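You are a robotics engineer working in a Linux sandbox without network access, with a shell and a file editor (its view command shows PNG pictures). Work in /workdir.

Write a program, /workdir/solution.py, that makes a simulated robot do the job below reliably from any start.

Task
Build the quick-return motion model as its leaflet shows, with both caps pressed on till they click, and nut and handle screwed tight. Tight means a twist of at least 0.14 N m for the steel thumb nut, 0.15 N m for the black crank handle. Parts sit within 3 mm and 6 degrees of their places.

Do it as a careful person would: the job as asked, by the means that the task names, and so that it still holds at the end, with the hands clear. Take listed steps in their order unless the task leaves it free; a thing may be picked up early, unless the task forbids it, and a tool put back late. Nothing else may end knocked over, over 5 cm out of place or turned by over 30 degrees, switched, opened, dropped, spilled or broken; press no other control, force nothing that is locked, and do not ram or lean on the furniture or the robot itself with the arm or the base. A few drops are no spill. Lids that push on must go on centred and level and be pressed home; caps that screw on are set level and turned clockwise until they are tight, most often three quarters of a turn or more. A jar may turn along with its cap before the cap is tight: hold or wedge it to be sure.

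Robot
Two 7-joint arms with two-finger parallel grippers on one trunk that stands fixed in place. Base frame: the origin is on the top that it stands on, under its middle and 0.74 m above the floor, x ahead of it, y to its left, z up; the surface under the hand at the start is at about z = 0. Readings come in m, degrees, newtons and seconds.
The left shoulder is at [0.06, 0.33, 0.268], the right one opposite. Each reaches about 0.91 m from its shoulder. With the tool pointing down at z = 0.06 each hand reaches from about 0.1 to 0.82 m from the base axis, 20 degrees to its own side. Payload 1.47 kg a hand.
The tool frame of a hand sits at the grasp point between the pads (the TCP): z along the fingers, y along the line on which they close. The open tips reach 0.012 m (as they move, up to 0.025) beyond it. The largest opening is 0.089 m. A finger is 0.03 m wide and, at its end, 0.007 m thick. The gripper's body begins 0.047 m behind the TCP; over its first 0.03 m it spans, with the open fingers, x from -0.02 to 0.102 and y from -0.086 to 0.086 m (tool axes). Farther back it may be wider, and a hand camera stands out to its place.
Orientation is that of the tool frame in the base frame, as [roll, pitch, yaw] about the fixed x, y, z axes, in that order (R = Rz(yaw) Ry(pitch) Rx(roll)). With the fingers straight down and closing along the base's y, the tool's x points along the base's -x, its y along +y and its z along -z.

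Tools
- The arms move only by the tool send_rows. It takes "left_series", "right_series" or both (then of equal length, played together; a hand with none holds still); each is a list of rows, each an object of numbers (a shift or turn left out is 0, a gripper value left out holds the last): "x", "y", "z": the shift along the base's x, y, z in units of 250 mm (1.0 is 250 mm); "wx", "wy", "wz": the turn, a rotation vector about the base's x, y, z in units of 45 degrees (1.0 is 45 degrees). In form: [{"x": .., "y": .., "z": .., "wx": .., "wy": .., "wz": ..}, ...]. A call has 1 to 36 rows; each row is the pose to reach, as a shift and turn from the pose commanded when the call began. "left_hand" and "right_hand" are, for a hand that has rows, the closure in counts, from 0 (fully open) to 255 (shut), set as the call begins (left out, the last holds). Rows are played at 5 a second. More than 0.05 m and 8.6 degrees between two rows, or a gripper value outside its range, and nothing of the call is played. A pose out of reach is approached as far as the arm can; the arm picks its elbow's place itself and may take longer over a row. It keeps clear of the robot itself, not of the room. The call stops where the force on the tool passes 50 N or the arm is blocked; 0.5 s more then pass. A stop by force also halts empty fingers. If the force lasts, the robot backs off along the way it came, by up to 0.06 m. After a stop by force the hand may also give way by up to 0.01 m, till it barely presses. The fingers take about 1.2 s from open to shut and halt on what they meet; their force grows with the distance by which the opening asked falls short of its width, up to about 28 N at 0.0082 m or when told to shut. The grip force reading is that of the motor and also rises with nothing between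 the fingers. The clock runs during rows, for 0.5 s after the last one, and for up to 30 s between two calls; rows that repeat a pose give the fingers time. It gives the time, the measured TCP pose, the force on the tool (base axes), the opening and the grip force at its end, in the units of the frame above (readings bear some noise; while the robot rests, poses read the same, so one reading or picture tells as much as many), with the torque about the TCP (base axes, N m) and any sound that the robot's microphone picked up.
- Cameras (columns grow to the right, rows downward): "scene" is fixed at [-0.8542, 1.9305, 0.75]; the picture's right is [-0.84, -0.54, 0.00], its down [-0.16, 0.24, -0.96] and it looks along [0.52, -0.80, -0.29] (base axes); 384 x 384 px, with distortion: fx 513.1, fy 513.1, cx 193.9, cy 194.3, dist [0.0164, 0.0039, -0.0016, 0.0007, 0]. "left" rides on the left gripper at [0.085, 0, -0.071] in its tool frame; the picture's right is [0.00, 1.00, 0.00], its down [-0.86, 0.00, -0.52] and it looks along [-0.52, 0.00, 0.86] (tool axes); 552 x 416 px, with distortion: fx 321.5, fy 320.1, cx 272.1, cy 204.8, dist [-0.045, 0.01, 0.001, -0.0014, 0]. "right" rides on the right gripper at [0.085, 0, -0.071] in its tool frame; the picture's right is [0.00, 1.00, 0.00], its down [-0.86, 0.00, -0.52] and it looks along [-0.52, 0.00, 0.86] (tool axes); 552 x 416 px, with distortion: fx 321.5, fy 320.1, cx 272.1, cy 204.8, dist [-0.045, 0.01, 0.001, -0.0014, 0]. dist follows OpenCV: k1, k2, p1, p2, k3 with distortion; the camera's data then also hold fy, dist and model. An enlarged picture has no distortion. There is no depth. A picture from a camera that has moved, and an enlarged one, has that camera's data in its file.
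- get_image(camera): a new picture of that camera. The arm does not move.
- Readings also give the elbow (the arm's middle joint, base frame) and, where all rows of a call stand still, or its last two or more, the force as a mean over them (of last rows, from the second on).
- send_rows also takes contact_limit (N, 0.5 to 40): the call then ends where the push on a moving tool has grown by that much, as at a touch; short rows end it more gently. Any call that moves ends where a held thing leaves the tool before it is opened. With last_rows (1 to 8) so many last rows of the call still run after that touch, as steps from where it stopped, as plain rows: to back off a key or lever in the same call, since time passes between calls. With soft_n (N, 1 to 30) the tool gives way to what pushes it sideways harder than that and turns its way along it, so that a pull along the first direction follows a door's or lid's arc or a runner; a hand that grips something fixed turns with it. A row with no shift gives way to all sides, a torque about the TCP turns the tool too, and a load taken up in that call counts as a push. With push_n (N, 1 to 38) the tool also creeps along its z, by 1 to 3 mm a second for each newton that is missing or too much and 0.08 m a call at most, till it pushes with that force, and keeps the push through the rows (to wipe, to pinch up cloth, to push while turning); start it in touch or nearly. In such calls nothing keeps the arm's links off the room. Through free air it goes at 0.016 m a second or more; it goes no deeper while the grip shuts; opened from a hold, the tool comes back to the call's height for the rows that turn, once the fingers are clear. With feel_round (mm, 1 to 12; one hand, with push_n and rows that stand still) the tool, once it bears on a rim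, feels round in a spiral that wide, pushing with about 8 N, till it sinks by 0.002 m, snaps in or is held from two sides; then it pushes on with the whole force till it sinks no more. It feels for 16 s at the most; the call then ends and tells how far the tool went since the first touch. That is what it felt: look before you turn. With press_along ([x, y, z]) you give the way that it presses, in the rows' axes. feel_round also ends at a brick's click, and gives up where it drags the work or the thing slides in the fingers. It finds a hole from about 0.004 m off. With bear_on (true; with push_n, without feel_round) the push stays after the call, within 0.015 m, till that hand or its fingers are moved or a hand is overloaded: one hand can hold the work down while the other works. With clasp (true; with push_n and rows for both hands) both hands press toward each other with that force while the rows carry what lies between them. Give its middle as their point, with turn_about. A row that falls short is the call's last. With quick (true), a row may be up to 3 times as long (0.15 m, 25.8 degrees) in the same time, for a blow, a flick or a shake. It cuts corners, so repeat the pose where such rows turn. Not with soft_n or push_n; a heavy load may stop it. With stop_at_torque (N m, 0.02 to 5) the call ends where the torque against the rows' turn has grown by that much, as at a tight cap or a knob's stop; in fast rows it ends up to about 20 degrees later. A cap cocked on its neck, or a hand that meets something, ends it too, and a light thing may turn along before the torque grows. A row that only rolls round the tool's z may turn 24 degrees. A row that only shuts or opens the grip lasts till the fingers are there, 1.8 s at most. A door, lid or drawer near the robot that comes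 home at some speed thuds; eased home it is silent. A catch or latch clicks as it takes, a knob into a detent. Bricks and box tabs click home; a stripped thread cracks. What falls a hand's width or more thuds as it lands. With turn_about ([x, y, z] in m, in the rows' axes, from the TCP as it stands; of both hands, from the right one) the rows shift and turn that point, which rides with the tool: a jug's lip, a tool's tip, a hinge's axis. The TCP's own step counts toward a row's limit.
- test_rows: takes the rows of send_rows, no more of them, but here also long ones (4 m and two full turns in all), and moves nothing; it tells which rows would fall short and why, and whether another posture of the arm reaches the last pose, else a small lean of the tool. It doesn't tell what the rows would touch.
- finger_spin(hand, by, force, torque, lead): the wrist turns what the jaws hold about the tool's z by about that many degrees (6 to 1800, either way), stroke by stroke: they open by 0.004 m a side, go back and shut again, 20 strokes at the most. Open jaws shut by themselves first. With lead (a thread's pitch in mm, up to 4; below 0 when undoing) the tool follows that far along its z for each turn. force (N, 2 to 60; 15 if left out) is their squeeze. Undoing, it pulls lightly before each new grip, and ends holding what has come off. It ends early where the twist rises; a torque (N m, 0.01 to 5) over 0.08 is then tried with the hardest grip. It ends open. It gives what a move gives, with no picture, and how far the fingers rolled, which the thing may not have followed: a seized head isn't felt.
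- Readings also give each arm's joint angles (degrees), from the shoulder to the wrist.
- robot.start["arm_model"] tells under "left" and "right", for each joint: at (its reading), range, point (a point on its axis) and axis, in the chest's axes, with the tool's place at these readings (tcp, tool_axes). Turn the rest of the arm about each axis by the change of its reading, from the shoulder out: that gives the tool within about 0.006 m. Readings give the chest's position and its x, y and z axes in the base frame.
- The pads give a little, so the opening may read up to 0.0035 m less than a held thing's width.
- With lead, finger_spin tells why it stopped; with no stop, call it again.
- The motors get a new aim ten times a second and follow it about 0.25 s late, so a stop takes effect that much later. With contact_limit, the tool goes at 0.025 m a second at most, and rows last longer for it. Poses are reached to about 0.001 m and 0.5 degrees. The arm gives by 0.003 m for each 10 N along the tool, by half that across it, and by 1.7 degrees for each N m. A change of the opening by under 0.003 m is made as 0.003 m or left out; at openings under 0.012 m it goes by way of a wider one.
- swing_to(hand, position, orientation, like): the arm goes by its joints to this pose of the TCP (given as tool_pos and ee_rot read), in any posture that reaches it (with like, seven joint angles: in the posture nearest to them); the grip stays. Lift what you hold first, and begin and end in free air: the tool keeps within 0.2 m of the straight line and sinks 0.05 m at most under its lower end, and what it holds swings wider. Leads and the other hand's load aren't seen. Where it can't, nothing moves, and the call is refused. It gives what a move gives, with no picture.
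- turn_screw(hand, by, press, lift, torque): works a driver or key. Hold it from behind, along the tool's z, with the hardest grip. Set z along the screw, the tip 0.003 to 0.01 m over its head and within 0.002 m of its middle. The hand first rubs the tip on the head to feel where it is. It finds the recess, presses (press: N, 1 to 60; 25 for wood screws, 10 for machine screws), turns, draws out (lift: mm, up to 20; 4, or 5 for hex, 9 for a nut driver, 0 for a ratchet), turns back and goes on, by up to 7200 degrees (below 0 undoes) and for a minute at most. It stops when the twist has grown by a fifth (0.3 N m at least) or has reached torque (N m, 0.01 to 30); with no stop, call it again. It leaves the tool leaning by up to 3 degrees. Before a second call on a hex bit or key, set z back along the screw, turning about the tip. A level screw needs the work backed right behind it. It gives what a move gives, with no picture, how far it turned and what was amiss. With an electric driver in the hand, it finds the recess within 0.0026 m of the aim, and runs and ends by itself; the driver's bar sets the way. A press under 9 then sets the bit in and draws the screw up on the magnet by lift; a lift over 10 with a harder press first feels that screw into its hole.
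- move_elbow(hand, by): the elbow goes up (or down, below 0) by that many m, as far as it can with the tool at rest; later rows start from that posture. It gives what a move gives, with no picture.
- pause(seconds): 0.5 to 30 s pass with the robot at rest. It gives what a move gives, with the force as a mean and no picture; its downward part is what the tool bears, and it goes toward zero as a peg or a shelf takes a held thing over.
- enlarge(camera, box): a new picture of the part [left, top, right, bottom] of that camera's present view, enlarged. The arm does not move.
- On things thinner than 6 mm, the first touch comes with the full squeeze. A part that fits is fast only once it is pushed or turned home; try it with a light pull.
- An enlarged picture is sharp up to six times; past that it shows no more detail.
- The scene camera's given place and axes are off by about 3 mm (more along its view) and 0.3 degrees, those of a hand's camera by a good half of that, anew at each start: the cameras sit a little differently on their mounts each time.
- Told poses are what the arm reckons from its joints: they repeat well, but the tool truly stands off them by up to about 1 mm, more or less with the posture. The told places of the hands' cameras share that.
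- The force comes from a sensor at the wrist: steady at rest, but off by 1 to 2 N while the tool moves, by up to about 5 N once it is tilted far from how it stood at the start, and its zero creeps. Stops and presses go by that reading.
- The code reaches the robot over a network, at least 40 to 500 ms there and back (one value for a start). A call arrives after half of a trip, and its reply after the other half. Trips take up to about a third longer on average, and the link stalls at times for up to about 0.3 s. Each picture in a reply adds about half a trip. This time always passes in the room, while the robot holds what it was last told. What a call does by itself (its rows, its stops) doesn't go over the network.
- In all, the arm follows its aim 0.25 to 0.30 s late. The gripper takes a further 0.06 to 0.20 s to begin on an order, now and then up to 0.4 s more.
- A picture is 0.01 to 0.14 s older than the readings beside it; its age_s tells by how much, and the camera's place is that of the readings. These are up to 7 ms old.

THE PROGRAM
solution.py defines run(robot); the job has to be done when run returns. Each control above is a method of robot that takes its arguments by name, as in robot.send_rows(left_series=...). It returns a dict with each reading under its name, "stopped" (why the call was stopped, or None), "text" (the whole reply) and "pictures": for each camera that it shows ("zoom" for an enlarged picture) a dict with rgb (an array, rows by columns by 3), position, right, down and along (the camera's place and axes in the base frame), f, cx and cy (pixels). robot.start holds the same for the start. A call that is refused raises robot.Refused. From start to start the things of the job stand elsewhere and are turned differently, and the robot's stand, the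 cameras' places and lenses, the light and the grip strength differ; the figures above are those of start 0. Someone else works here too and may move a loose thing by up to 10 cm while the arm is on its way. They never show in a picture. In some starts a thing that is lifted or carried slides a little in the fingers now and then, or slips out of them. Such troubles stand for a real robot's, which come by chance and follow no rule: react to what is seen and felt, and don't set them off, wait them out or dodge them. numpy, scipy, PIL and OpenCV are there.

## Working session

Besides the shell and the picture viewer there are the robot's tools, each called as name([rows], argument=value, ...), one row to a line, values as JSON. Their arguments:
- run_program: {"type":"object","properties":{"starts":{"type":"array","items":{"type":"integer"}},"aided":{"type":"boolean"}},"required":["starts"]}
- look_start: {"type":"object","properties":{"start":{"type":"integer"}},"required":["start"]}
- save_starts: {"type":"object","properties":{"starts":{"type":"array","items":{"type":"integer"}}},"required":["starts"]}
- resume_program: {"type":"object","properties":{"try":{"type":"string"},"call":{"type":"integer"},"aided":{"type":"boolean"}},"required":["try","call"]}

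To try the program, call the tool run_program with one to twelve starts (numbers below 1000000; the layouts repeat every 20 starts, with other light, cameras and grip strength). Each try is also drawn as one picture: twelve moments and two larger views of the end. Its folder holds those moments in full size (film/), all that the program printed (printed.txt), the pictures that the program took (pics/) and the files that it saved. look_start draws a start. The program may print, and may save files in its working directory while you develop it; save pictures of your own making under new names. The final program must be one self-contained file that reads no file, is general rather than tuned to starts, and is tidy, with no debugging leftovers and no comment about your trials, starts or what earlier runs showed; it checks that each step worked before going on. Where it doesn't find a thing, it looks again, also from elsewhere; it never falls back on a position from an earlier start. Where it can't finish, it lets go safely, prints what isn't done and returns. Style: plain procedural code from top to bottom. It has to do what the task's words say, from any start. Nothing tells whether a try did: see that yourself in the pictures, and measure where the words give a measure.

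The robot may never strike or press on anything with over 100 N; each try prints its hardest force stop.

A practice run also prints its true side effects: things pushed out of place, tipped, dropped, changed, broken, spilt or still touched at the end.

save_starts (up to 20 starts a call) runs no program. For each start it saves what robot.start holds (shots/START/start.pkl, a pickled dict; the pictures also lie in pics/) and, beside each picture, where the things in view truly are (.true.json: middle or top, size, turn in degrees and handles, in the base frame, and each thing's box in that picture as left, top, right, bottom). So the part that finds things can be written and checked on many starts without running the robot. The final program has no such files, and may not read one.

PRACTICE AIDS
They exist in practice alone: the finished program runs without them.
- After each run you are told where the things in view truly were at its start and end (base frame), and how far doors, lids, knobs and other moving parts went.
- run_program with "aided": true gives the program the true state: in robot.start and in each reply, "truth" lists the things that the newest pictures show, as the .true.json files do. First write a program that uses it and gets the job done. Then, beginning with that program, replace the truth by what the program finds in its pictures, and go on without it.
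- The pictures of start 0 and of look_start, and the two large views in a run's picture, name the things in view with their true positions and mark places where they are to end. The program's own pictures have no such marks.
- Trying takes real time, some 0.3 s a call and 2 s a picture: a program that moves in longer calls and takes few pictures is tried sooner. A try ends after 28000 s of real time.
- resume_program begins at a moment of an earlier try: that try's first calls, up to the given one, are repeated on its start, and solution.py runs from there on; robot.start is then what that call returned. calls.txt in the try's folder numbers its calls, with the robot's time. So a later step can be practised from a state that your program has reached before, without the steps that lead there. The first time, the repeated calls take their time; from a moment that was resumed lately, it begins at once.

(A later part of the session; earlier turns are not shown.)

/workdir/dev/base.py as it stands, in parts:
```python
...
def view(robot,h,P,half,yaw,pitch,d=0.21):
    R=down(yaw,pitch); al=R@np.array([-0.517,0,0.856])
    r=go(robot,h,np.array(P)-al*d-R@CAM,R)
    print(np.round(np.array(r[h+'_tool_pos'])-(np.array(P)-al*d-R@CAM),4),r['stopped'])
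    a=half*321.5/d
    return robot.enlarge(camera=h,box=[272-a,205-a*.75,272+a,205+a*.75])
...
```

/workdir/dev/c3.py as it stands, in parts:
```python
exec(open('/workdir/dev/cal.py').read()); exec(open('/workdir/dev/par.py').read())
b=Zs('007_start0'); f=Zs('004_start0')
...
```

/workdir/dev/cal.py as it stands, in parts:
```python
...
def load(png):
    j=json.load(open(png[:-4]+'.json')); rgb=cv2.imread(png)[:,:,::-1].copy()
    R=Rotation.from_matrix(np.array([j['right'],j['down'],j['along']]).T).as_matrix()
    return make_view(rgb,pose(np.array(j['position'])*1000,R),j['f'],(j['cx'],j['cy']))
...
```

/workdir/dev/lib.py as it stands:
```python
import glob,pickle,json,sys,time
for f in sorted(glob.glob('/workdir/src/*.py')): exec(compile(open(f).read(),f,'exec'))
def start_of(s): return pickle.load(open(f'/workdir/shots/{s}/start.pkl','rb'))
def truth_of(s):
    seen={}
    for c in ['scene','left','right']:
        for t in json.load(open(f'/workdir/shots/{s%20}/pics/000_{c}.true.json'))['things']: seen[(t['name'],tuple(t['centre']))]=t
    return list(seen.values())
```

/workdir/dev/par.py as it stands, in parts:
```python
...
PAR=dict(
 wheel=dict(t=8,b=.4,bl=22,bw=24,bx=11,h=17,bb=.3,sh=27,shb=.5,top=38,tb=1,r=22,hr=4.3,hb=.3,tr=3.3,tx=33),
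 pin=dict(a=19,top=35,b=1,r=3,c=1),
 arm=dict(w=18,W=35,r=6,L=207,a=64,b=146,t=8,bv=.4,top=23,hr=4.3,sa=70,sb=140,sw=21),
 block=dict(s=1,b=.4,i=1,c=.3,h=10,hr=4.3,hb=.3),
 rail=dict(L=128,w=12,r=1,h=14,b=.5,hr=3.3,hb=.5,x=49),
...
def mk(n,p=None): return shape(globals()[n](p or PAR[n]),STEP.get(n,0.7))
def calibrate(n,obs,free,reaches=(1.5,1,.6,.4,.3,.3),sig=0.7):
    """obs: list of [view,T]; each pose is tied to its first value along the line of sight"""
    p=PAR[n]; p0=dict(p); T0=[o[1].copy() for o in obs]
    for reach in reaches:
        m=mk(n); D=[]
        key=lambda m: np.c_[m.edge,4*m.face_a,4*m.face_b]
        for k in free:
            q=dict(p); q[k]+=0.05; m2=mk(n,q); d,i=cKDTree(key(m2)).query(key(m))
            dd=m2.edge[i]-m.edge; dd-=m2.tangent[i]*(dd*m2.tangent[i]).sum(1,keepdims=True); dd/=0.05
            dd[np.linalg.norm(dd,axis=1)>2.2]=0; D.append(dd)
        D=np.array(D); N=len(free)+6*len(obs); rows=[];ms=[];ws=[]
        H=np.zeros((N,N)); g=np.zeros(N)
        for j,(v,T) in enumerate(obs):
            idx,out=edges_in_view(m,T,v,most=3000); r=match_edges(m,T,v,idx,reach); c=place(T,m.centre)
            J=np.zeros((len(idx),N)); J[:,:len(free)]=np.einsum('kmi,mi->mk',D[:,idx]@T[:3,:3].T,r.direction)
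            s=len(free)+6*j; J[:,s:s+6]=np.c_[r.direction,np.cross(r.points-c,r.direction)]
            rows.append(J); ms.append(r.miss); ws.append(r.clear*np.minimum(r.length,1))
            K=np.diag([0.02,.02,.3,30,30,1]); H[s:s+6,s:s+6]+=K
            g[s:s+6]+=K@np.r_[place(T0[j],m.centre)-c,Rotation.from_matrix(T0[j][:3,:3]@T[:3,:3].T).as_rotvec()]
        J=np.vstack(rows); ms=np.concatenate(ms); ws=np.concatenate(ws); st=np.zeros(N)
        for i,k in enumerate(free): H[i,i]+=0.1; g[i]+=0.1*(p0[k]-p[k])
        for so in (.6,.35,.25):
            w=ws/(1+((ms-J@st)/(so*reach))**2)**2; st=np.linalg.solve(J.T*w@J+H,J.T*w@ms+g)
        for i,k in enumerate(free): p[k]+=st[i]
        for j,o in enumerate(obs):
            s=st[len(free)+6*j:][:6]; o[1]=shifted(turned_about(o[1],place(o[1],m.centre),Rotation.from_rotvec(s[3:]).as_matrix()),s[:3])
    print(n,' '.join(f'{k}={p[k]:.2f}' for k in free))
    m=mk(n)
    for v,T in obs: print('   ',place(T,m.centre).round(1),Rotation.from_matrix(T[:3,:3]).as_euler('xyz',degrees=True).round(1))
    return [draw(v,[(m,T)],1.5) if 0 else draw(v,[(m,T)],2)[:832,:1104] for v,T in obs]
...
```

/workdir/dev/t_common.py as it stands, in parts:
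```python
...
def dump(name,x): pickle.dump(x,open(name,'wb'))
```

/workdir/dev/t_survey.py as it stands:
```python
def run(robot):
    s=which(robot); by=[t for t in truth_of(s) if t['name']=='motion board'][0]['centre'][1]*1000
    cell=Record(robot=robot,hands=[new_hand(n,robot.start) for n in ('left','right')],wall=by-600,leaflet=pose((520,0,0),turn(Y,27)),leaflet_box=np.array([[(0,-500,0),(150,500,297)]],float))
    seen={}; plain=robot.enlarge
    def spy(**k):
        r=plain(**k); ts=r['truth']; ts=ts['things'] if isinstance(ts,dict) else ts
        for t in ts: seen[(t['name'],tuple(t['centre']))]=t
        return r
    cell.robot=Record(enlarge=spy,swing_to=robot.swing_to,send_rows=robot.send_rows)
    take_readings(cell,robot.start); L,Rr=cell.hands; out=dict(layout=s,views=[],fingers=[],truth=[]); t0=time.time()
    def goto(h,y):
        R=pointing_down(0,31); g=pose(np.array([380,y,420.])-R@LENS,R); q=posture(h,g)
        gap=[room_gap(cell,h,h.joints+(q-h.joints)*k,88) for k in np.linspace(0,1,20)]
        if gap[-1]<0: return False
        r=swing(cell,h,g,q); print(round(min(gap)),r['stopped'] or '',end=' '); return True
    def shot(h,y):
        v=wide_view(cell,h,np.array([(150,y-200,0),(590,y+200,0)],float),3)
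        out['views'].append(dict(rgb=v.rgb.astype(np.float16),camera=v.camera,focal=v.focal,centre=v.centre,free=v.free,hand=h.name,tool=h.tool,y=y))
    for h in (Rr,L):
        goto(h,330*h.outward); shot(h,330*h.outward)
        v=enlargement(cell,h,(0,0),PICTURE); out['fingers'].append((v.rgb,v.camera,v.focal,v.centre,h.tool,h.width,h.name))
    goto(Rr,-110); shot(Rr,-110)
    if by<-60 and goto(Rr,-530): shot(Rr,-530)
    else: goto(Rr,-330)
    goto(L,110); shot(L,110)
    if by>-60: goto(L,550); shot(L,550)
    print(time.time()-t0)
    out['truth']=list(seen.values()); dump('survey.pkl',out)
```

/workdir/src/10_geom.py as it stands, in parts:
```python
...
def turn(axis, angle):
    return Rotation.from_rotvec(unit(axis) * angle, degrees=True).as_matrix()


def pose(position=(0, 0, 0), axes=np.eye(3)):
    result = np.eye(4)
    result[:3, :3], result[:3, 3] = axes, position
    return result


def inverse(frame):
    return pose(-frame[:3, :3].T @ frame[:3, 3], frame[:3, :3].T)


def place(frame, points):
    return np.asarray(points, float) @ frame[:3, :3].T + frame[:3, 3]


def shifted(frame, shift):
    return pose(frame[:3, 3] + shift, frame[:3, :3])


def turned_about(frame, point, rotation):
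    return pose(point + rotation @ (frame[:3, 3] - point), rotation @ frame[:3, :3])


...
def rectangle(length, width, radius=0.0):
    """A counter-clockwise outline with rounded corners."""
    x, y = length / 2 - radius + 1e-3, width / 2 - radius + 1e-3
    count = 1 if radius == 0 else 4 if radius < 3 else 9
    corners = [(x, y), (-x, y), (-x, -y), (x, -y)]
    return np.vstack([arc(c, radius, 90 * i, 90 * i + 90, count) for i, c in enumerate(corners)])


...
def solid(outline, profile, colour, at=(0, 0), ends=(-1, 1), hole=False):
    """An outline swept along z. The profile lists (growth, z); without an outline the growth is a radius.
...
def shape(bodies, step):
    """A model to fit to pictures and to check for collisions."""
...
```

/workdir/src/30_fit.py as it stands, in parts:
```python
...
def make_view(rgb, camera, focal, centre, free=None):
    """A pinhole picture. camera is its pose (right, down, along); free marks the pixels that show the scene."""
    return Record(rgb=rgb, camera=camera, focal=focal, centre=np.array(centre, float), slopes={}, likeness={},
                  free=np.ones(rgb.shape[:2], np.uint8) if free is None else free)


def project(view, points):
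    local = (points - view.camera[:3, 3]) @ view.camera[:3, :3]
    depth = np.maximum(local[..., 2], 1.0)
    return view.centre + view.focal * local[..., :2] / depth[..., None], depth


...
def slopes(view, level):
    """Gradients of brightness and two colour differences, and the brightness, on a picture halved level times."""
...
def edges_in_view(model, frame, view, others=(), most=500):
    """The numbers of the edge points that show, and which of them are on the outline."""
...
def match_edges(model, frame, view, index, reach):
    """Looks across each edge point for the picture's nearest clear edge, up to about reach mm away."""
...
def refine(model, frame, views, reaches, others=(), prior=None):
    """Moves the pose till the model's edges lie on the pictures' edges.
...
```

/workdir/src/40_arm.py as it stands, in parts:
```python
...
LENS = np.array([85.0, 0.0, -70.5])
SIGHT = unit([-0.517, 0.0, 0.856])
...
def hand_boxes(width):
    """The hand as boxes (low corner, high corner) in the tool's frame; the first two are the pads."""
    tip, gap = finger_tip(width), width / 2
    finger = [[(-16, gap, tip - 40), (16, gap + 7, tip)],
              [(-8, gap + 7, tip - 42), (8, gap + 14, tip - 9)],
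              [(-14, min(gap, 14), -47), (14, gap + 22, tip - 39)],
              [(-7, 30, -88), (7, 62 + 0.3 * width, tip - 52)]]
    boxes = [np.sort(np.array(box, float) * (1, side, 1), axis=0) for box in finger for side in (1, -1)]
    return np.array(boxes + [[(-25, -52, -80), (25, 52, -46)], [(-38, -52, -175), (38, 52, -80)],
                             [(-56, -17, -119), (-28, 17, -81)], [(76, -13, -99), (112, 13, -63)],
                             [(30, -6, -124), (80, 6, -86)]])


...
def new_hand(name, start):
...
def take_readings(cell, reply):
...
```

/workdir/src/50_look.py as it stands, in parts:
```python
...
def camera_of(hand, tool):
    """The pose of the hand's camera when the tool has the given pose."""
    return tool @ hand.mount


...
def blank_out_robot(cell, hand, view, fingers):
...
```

View /workdir/v/a.png

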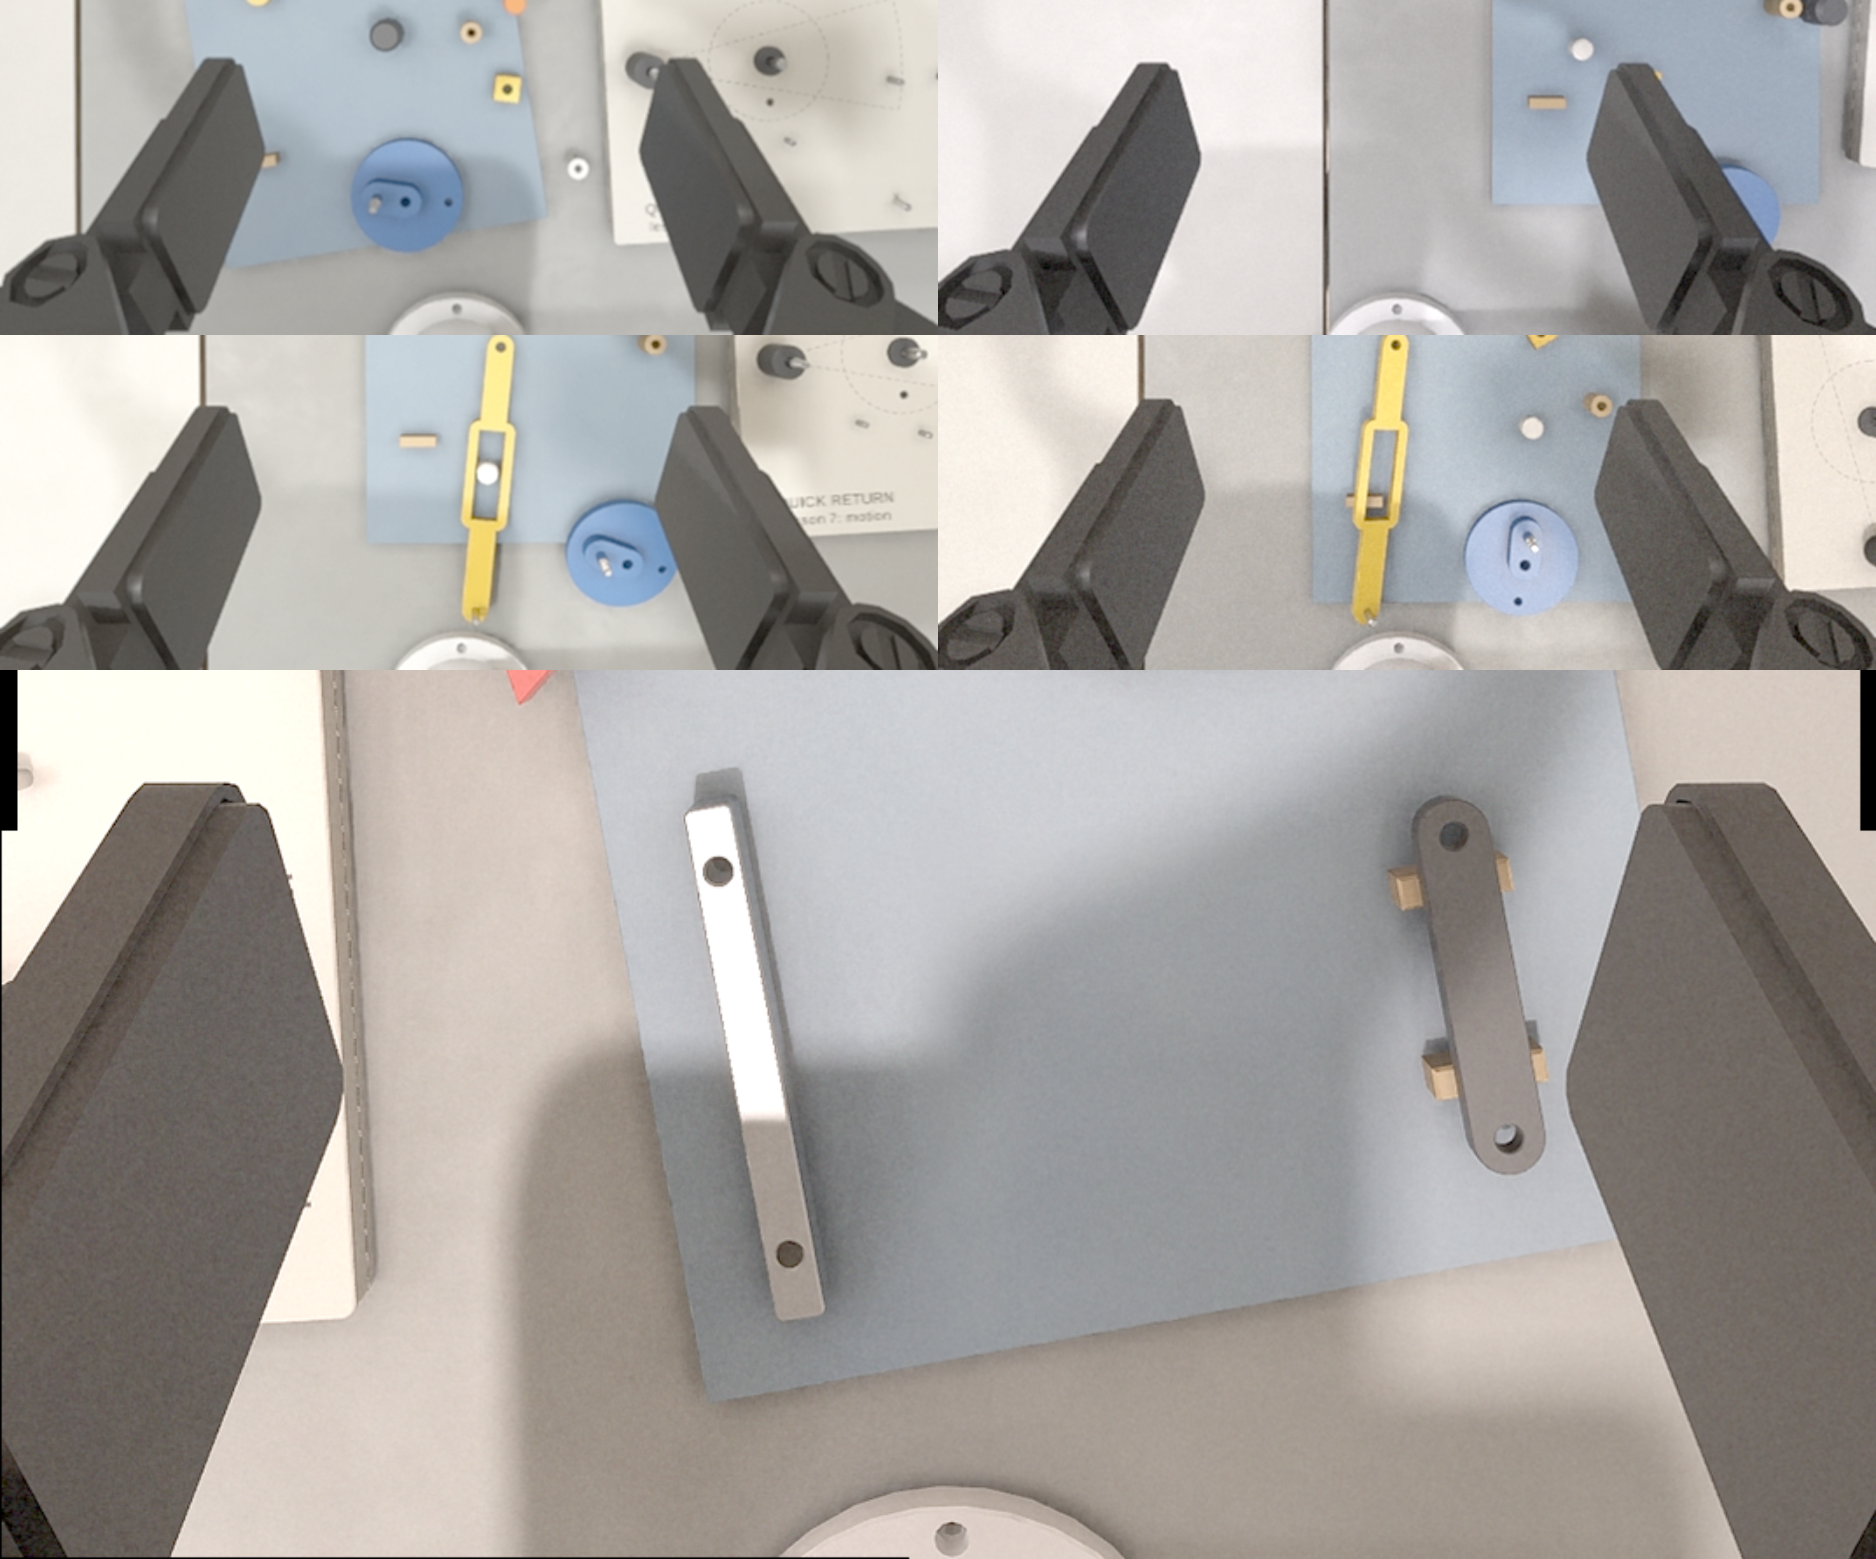

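```bash
cd /workdir && cat >> dev/lib.py <<'EOF'
np.set_printoptions(precision=2,suppress=True,linewidth=200)
def draw(view,items,k=1,others=(),im=None):
    if im is None: im=cv2.resize(np.clip(view.rgb[:,:,::-1],0,255).astype(np.uint8),None,fx=k,fy=k,interpolation=cv2.INTER_CUBIC)
    for model,T in items:
        idx,out=edges_in_view(model,T,view,others,most=3000)
        px=(project(view,place(T,model.edge[idx]))[0]+0.5)*k-0.5
        for p,o in zip(px,out): cv2.circle(im,(int(round(p[0]*16)),int(round(p[1]*16))),12,(0,0,255) if o else (0,255,0),-1,cv2.LINE_AA,4)
    return im
def sheet(ims,cols=2,out='/workdir/v/a.png',k=1):
    H=max(i.shape[0] for i in ims); W=max(i.shape[1] for i in ims)
    ims=[cv2.copyMakeBorder(i,0,H-i.shape[0],0,W-i.shape[1],0) for i in ims]
    while len(ims)%cols: ims=ims+[np.zeros_like(ims[0])]
    im=np.vstack([np.hstack(ims[i:i+cols]) for i in range(0,len(ims),cols)])
    cv2.imwrite(out,cv2.resize(im,None,fx=k,fy=k,interpolation=cv2.INTER_AREA))
def bundle(make,p,obs,free,reaches,K,sig=0.1,quiet=False):
    """obs: [views,T,T0]; K 6x6 prior stiffness"""
    p0=dict(p)
    for reach in reaches:
        m=make(p); D=[]; key=lambda m: np.c_[m.edge,4*m.face_a,4*m.face_b]
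        for k in free:
            q=dict(p); q[k]+=0.05; m2=make(q); d,i=cKDTree(key(m2)).query(key(m))
            dd=m2.edge[i]-m.edge; dd-=m2.tangent[i]*(dd*m2.tangent[i]).sum(1,keepdims=True); dd/=0.05
            dd[np.linalg.norm(dd,axis=1)>2.2]=0; D.append(dd)
        D=np.array(D).reshape(len(free),len(m.edge),3); n=len(free); N=n+6*len(obs); H=np.zeros((N,N)); g=np.zeros(N); blocks=[]
        for j,(vs,T,T0) in enumerate(obs):
            c=place(T,m.centre); s=n+6*j; cols=np.r_[:n,s:s+6]
            for v in vs:
                idx,out=edges_in_view(m,T,v,most=3000)
                if len(idx)<5: continue
                r=match_edges(m,T,v,idx,reach)
                blocks.append((cols,np.c_[np.einsum('kmi,mi->mk',D[:,idx]@T[:3,:3].T,r.direction),r.direction,np.cross(r.points-c,r.direction)],r.miss,r.clear*np.minimum(r.length,1)))
            H[s:s+6,s:s+6]+=K; g[s:s+6]+=K@np.r_[place(T0,m.centre)-c,Rotation.from_matrix(T0[:3,:3]@T[:3,:3].T).as_rotvec()]
        for i,k in enumerate(free): H[i,i]+=sig; g[i]+=sig*(p0[k]-p[k])
        st=np.zeros(N)
        for so in (.6,.35,.25):
            A=H.copy(); b=g.copy()
            for cols,J,ms,ws in blocks:
                w=ws/(1+((ms-J@st[cols])/(so*reach))**2)**2; A[np.ix_(cols,cols)]+=J.T*w@J; b[cols]+=J.T*w@ms
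            st=np.linalg.solve(A,b)
        for i,k in enumerate(free): p[k]+=st[i]
        for j,o in enumerate(obs):
            s=st[n+6*j:][:6]; o[1]=shifted(turned_about(o[1],place(o[1],m.centre),Rotation.from_rotvec(s[3:]).as_matrix()),s[:3])
    print(' '.join(f'{k}={p[k]:.2f}' for k in free))
    return make(p)
EOF
cat > dev/c4.py <<'EOF'
exec(open('/workdir/dev/lib.py').read())
F=pose(axes=np.c_[X,-Z,Y])
def fingers(p):
    b=[]
    for s in (1,-1):
        def plate(w,tip,L,r,y0,y1): return solid(rectangle(w,L,r),[(0,min(s*y0,s*y1)),(0,max(s*y0,s*y1))],'black',(0,L/2-tip))
        b+=[plate(p['w1'],p['z1'],40,p['r1'],p['g'],p['g']+p['t1']),plate(p['w2'],p['z2'],44,p['r2'],p['g']+p['t1'],p['g']+p['t2'])]
    m=shape(b,1.0); keep=(m.edge[:,1]<12)
    for k in ('edge','tangent','face_a','face_b','length','crease'): setattr(m,k,getattr(m,k)[keep])
    m.crease[:]=False
    return m
p=dict(w1=30,z1=11.5,r1=3,g=44.4,t1=2,t2=7,w2=32,z2=12.5,r2=4)
m=fingers(p); obs=[]; NOM=pose(LENS,np.c_[Y,np.cross(SIGHT,Y),SIGHT])
K=np.diag([.01,.01,.01,2e2,2e2,2e2])
for s in range(20,40):
    d=pickle.load(open(f'data/survey{s}.pkl','rb'))
    for v in d['views'][:2]:
        rgb=v['rgb'].astype(np.float32); free=cv2.erode((rgb.sum(2)>3).astype(np.uint8),np.ones((13,13)),borderValue=0)
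        w=make_view(rgb,NOM,v['focal'],v['centre'],free)
        T=refine(m,F,[w],[6,4,2,1],prior=(F,np.diag([.01,.01,.01,1e5,1e5,1e5]))); obs.append([[w],T,F]); w.slopes={k:x for k,x in w.slopes.items() if k==0}
m=bundle(fingers,p,obs,['w1','z1','r1','t1','t2','z2','r2'],(.5,.4,.3,.2,.2),K)
E=np.array([np.r_[(F@inverse(T)@NOM)[:3,3]-LENS,Rotation.from_matrix((F@inverse(T))[:3,:3]).as_rotvec(degrees=True)] for _,T,_ in obs])
print(E[:12]); print(E.mean(0),E.std(0))
sheet([draw(o[0][0],[(m,o[1])],1.6)[1050:] for o in obs[:2]],1)
EOF
python3 dev/c4.py
```

```text
w1=29.38 z1=11.09 r1=2.77 t1=1.93 t2=6.83 z2=12.24 r2=3.97
[[-0.22 -0.49 -1.49  0.17  0.05  0.1 ]
 [ 0.99 -0.83 -0.29  0.03  0.15 -0.22]
 [-0.84  0.63 -2.01  0.12 -0.02  0.17]
 [ 1.07  1.44 -4.13 -0.15  0.22 -0.14]
 [-0.5   0.77  0.96 -0.14  0.1  -0.11]
 [-2.34  0.16 -0.56 -0.03  0.11 -0.04]
 [-3.25 -0.16  2.83 -0.02 -0.07 -0.12]
 [ 2.59  0.02 -0.23  0.04 -0.03 -0.09]
 [-0.    1.11 -0.27  0.01 -0.04  0.05]
 [-0.59  1.24 -2.87 -0.2   0.03  0.05]
 [-0.46 -0.12 -0.81  0.06  0.17 -0.08]
 [ 2.38  0.41 -4.24  0.04  0.04 -0.06]]
[-0.31  0.2   0.07 -0.03  0.06 -0.04] [1.39 0.84 1.93 0.1  0.08 0.1 ]
```

View /workdir/v/a.png

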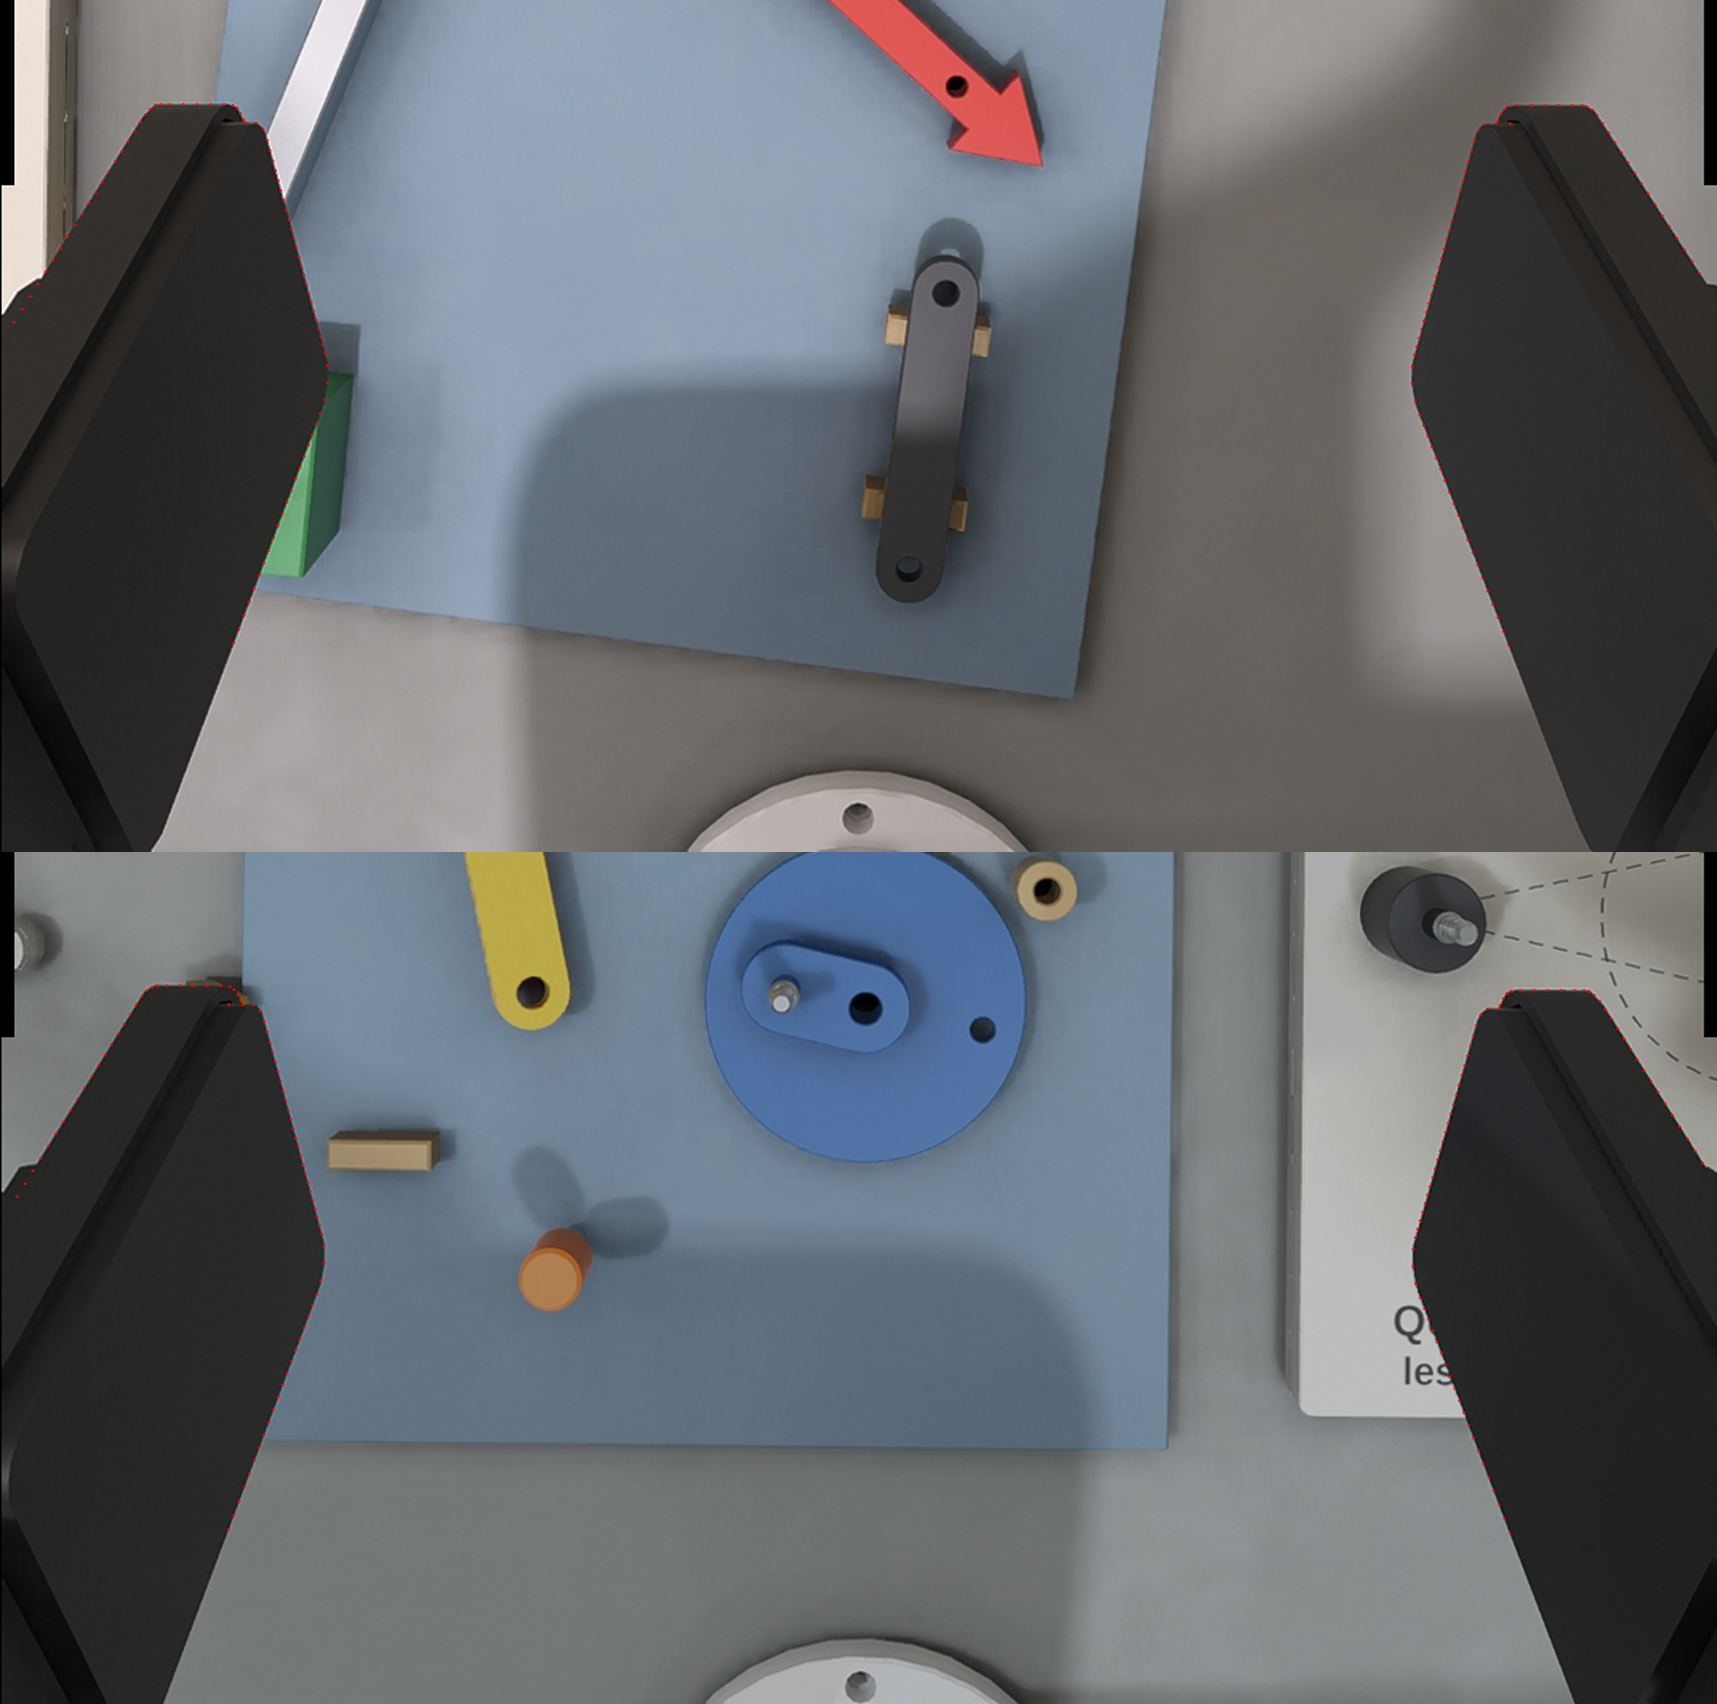

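```bash
cd /workdir && cat >> dev/c4.py <<'EOF'
pickle.dump({(20+i//2,('right','left')[i%2]):F@inverse(o[1])@NOM for i,o in enumerate(obs)},open('data/mounts.pkl','wb'))
EOF
python3 dev/c4.py >/dev/null; cat >> dev/lib.py <<'EOF'
def survey_of(s):
    d=pickle.load(open(f'/workdir/data/survey{s}.pkl','rb')); M=pickle.load(open('/workdir/data/mounts.pkl','rb')); st=start_of(0)
    cell=Record(hands=[new_hand(n,st) for n in ('left','right')]); take_readings(cell,st); vs=[]
    for h in cell.hands: h.tool=pose((0,0,-5000))
    for v in d['views']:
        h=cell.hands[v['hand']=='right']; rgb=v['rgb'].astype(np.float32); h.tool=v['tool']; h.mount=M[s,h.name]
        w=make_view(rgb,camera_of(h,h.tool),v['focal'],v['centre'],cv2.erode((rgb.sum(2)>3).astype(np.uint8),np.ones((13,13)),borderValue=0))
        blank_out_robot(cell,h,w,True); h.tool=pose((0,0,-5000)); w.hand=h.name; w.y=v['y']; vs.append(w)
    return vs,d['truth']
EOF
python3 - <<'EOF'
s=open('/workdir/src/40_arm.py').read()
s=s.replace("[(-14, min(gap, 14), -47), (14, gap + 22, tip - 39)],","[(-14, gap, tip - 55), (14, gap + 22, tip - 39)],")
open('/workdir/src/40_arm.py','w').write(s)
EOF
cat > dev/c5.py <<'EOF'
exec(open('/workdir/dev/lib.py').read()); src=open('/workdir/dev/par.py').read(); exec(src[:src.index('def calibrate')])
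p=PAR['board']; p.update(px=-130.5,y1=-84.5,y0=11.5,z=16.5,pz=38,sh=46)
m=mk('board'); obs=[]; tr=[]
for s in range(20,40):
    vs,ts=survey_of(s); t=[t for t in ts if t['name']=='motion board'][0]; T0=pose(np.array(t['centre'])*1000*(1,1,0),turn(Z,t['yaw']))
    for h in ('left','right'):
        w=[v for v in vs if v.hand==h and abs(v.y-T0[1,3])<170]
        if not w: continue
        T=refine(m,T0,w,[4,2,1]); obs.append([w,T,T0]); tr.append((s,h))
        for v in w: v.slopes={k:x for k,x in v.slopes.items() if k==0}; v.rgb=v.rgb[:1,:1]
free='L W z ax ay px py wr wz az pr pz top hr hx hy x0 x1 y0 y1 x2 y2 y3 rz r2 qz cx0 cy0 cx1 cy1'.split()
m=bundle(lambda p:mk('board',p),p,obs,[k for k in free if k!='z'],(1,.8,.7,.7),np.diag([.01,.01,.01,1e2,1e2,1e2]))
E=np.array([np.r_[T[:3,3]-T0[:3,3],Rotation.from_matrix(T[:3,:3]@T0[:3,:3].T).as_rotvec(degrees=True)] for _,T,T0 in obs])
for t,e in zip(tr,E): print(t,e)
print(E.mean(0),E.std(0))
EOF
python3 dev/c5.py
```

```text
L=316.04 W=212.14 ax=-30.00 ay=32.18 px=-130.03 py=32.19 wr=12.02 wz=18.93 az=35.49 pr=12.97 pz=37.43 top=56.52 hr=3.13 hx=-30.02 hy=-0.92 x0=64.52 x1=103.51 y0=12.15 y1=-83.87 x2=136.05 y2=-13.88 y3=-57.93 rz=28.49 r2=2.53 qz=25.66 cx0=-66.75 cy0=-20.26 cx1=-18.92 cy1=-30.88
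(20, 'left') [-0.35  0.02 -0.8   0.05 -0.08  0.43]
(20, 'right') [ 0.26  0.79  0.34  0.03 -0.17  0.41]
(21, 'left') [ 1.5  -0.94 -0.73 -0.04 -0.22 -0.05]
(21, 'right') [ 1.43  0.24  0.33  1.32 -0.16 -0.07]
(22, 'left') [ 0.3  -1.15 -1.04 -0.45  0.04  0.28]
(22, 'right') [ 0.42  0.87 -0.32  0.08 -0.07  0.4 ]
(23, 'left') [-0.17 -0.24 -1.   -0.1   0.05 -0.43]
(24, 'left') [ 0.97  0.31 -1.81 -0.04 -0.05 -0.18]
(24, 'right') [ 1.   -0.58 -1.38 -0.01 -0.1  -0.2 ]
(25, 'left') [ 0.25 -0.24 -0.37 -0.03 -0.08  0.11]
(25, 'right') [-0.04  0.55 -1.02  0.1   0.06 -0.03]
(26, 'right') [-0.62  0.09 -1.07 -0.22 -0.03  0.42]
(27, 'left') [ 0.16 -0.27  0.23  1.67 -0.36  0.07]
(27, 'right') [ 0.21 -0.78 -1.63 -0.15 -0.01 -0.15]
(28, 'left') [ 1.06  1.33 -0.21  4.28 -1.38  0.42]
(28, 'right') [-1.27 -0.98  1.92 -0.6   0.49  0.23]
(29, 'right') [ 0.13  0.9  -0.73  0.04 -0.22  0.03]
(30, 'right') [ 0.4   0.32 -1.05  0.29 -0.14  0.22]
(31, 'right') [ 0.73 -0.45 -1.14 -0.1  -0.09 -0.52]
(32, 'left') [ 1.37 -0.09 -0.51  0.09 -0.21  0.21]
(33, 'left') [ 0.    0.4  -1.27  0.17 -0.13  0.02]
(33, 'right') [ 0.13  0.79 -1.3   0.03 -0.11 -0.02]
(34, 'left') [ 0.75 -0.15 -1.01 -0.04 -0.15  0.04]
(34, 'right') [ 0.04  0.49 -0.88 -0.07 -0.11  0.03]
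(35, 'right') [-0.17  0.12 -1.47 -0.11 -0.11 -0.29]
(36, 'right') [-0.13 -2.09 -0.72 -0.42  0.    0.02]
(37, 'right') [-0.01 -0.2  -1.1  -0.06 -0.15 -0.06]
(38, 'right') [ 0.95  0.51 -0.29 -0.03 -0.11  0.24]
(39, 'right') [ 1.29  0.41 -0.17 -0.08 -0.33  0.26]
[ 0.36 -0.   -0.7   0.19 -0.14  0.06] [0.64 0.72 0.74 0.89 0.28 0.25]
```

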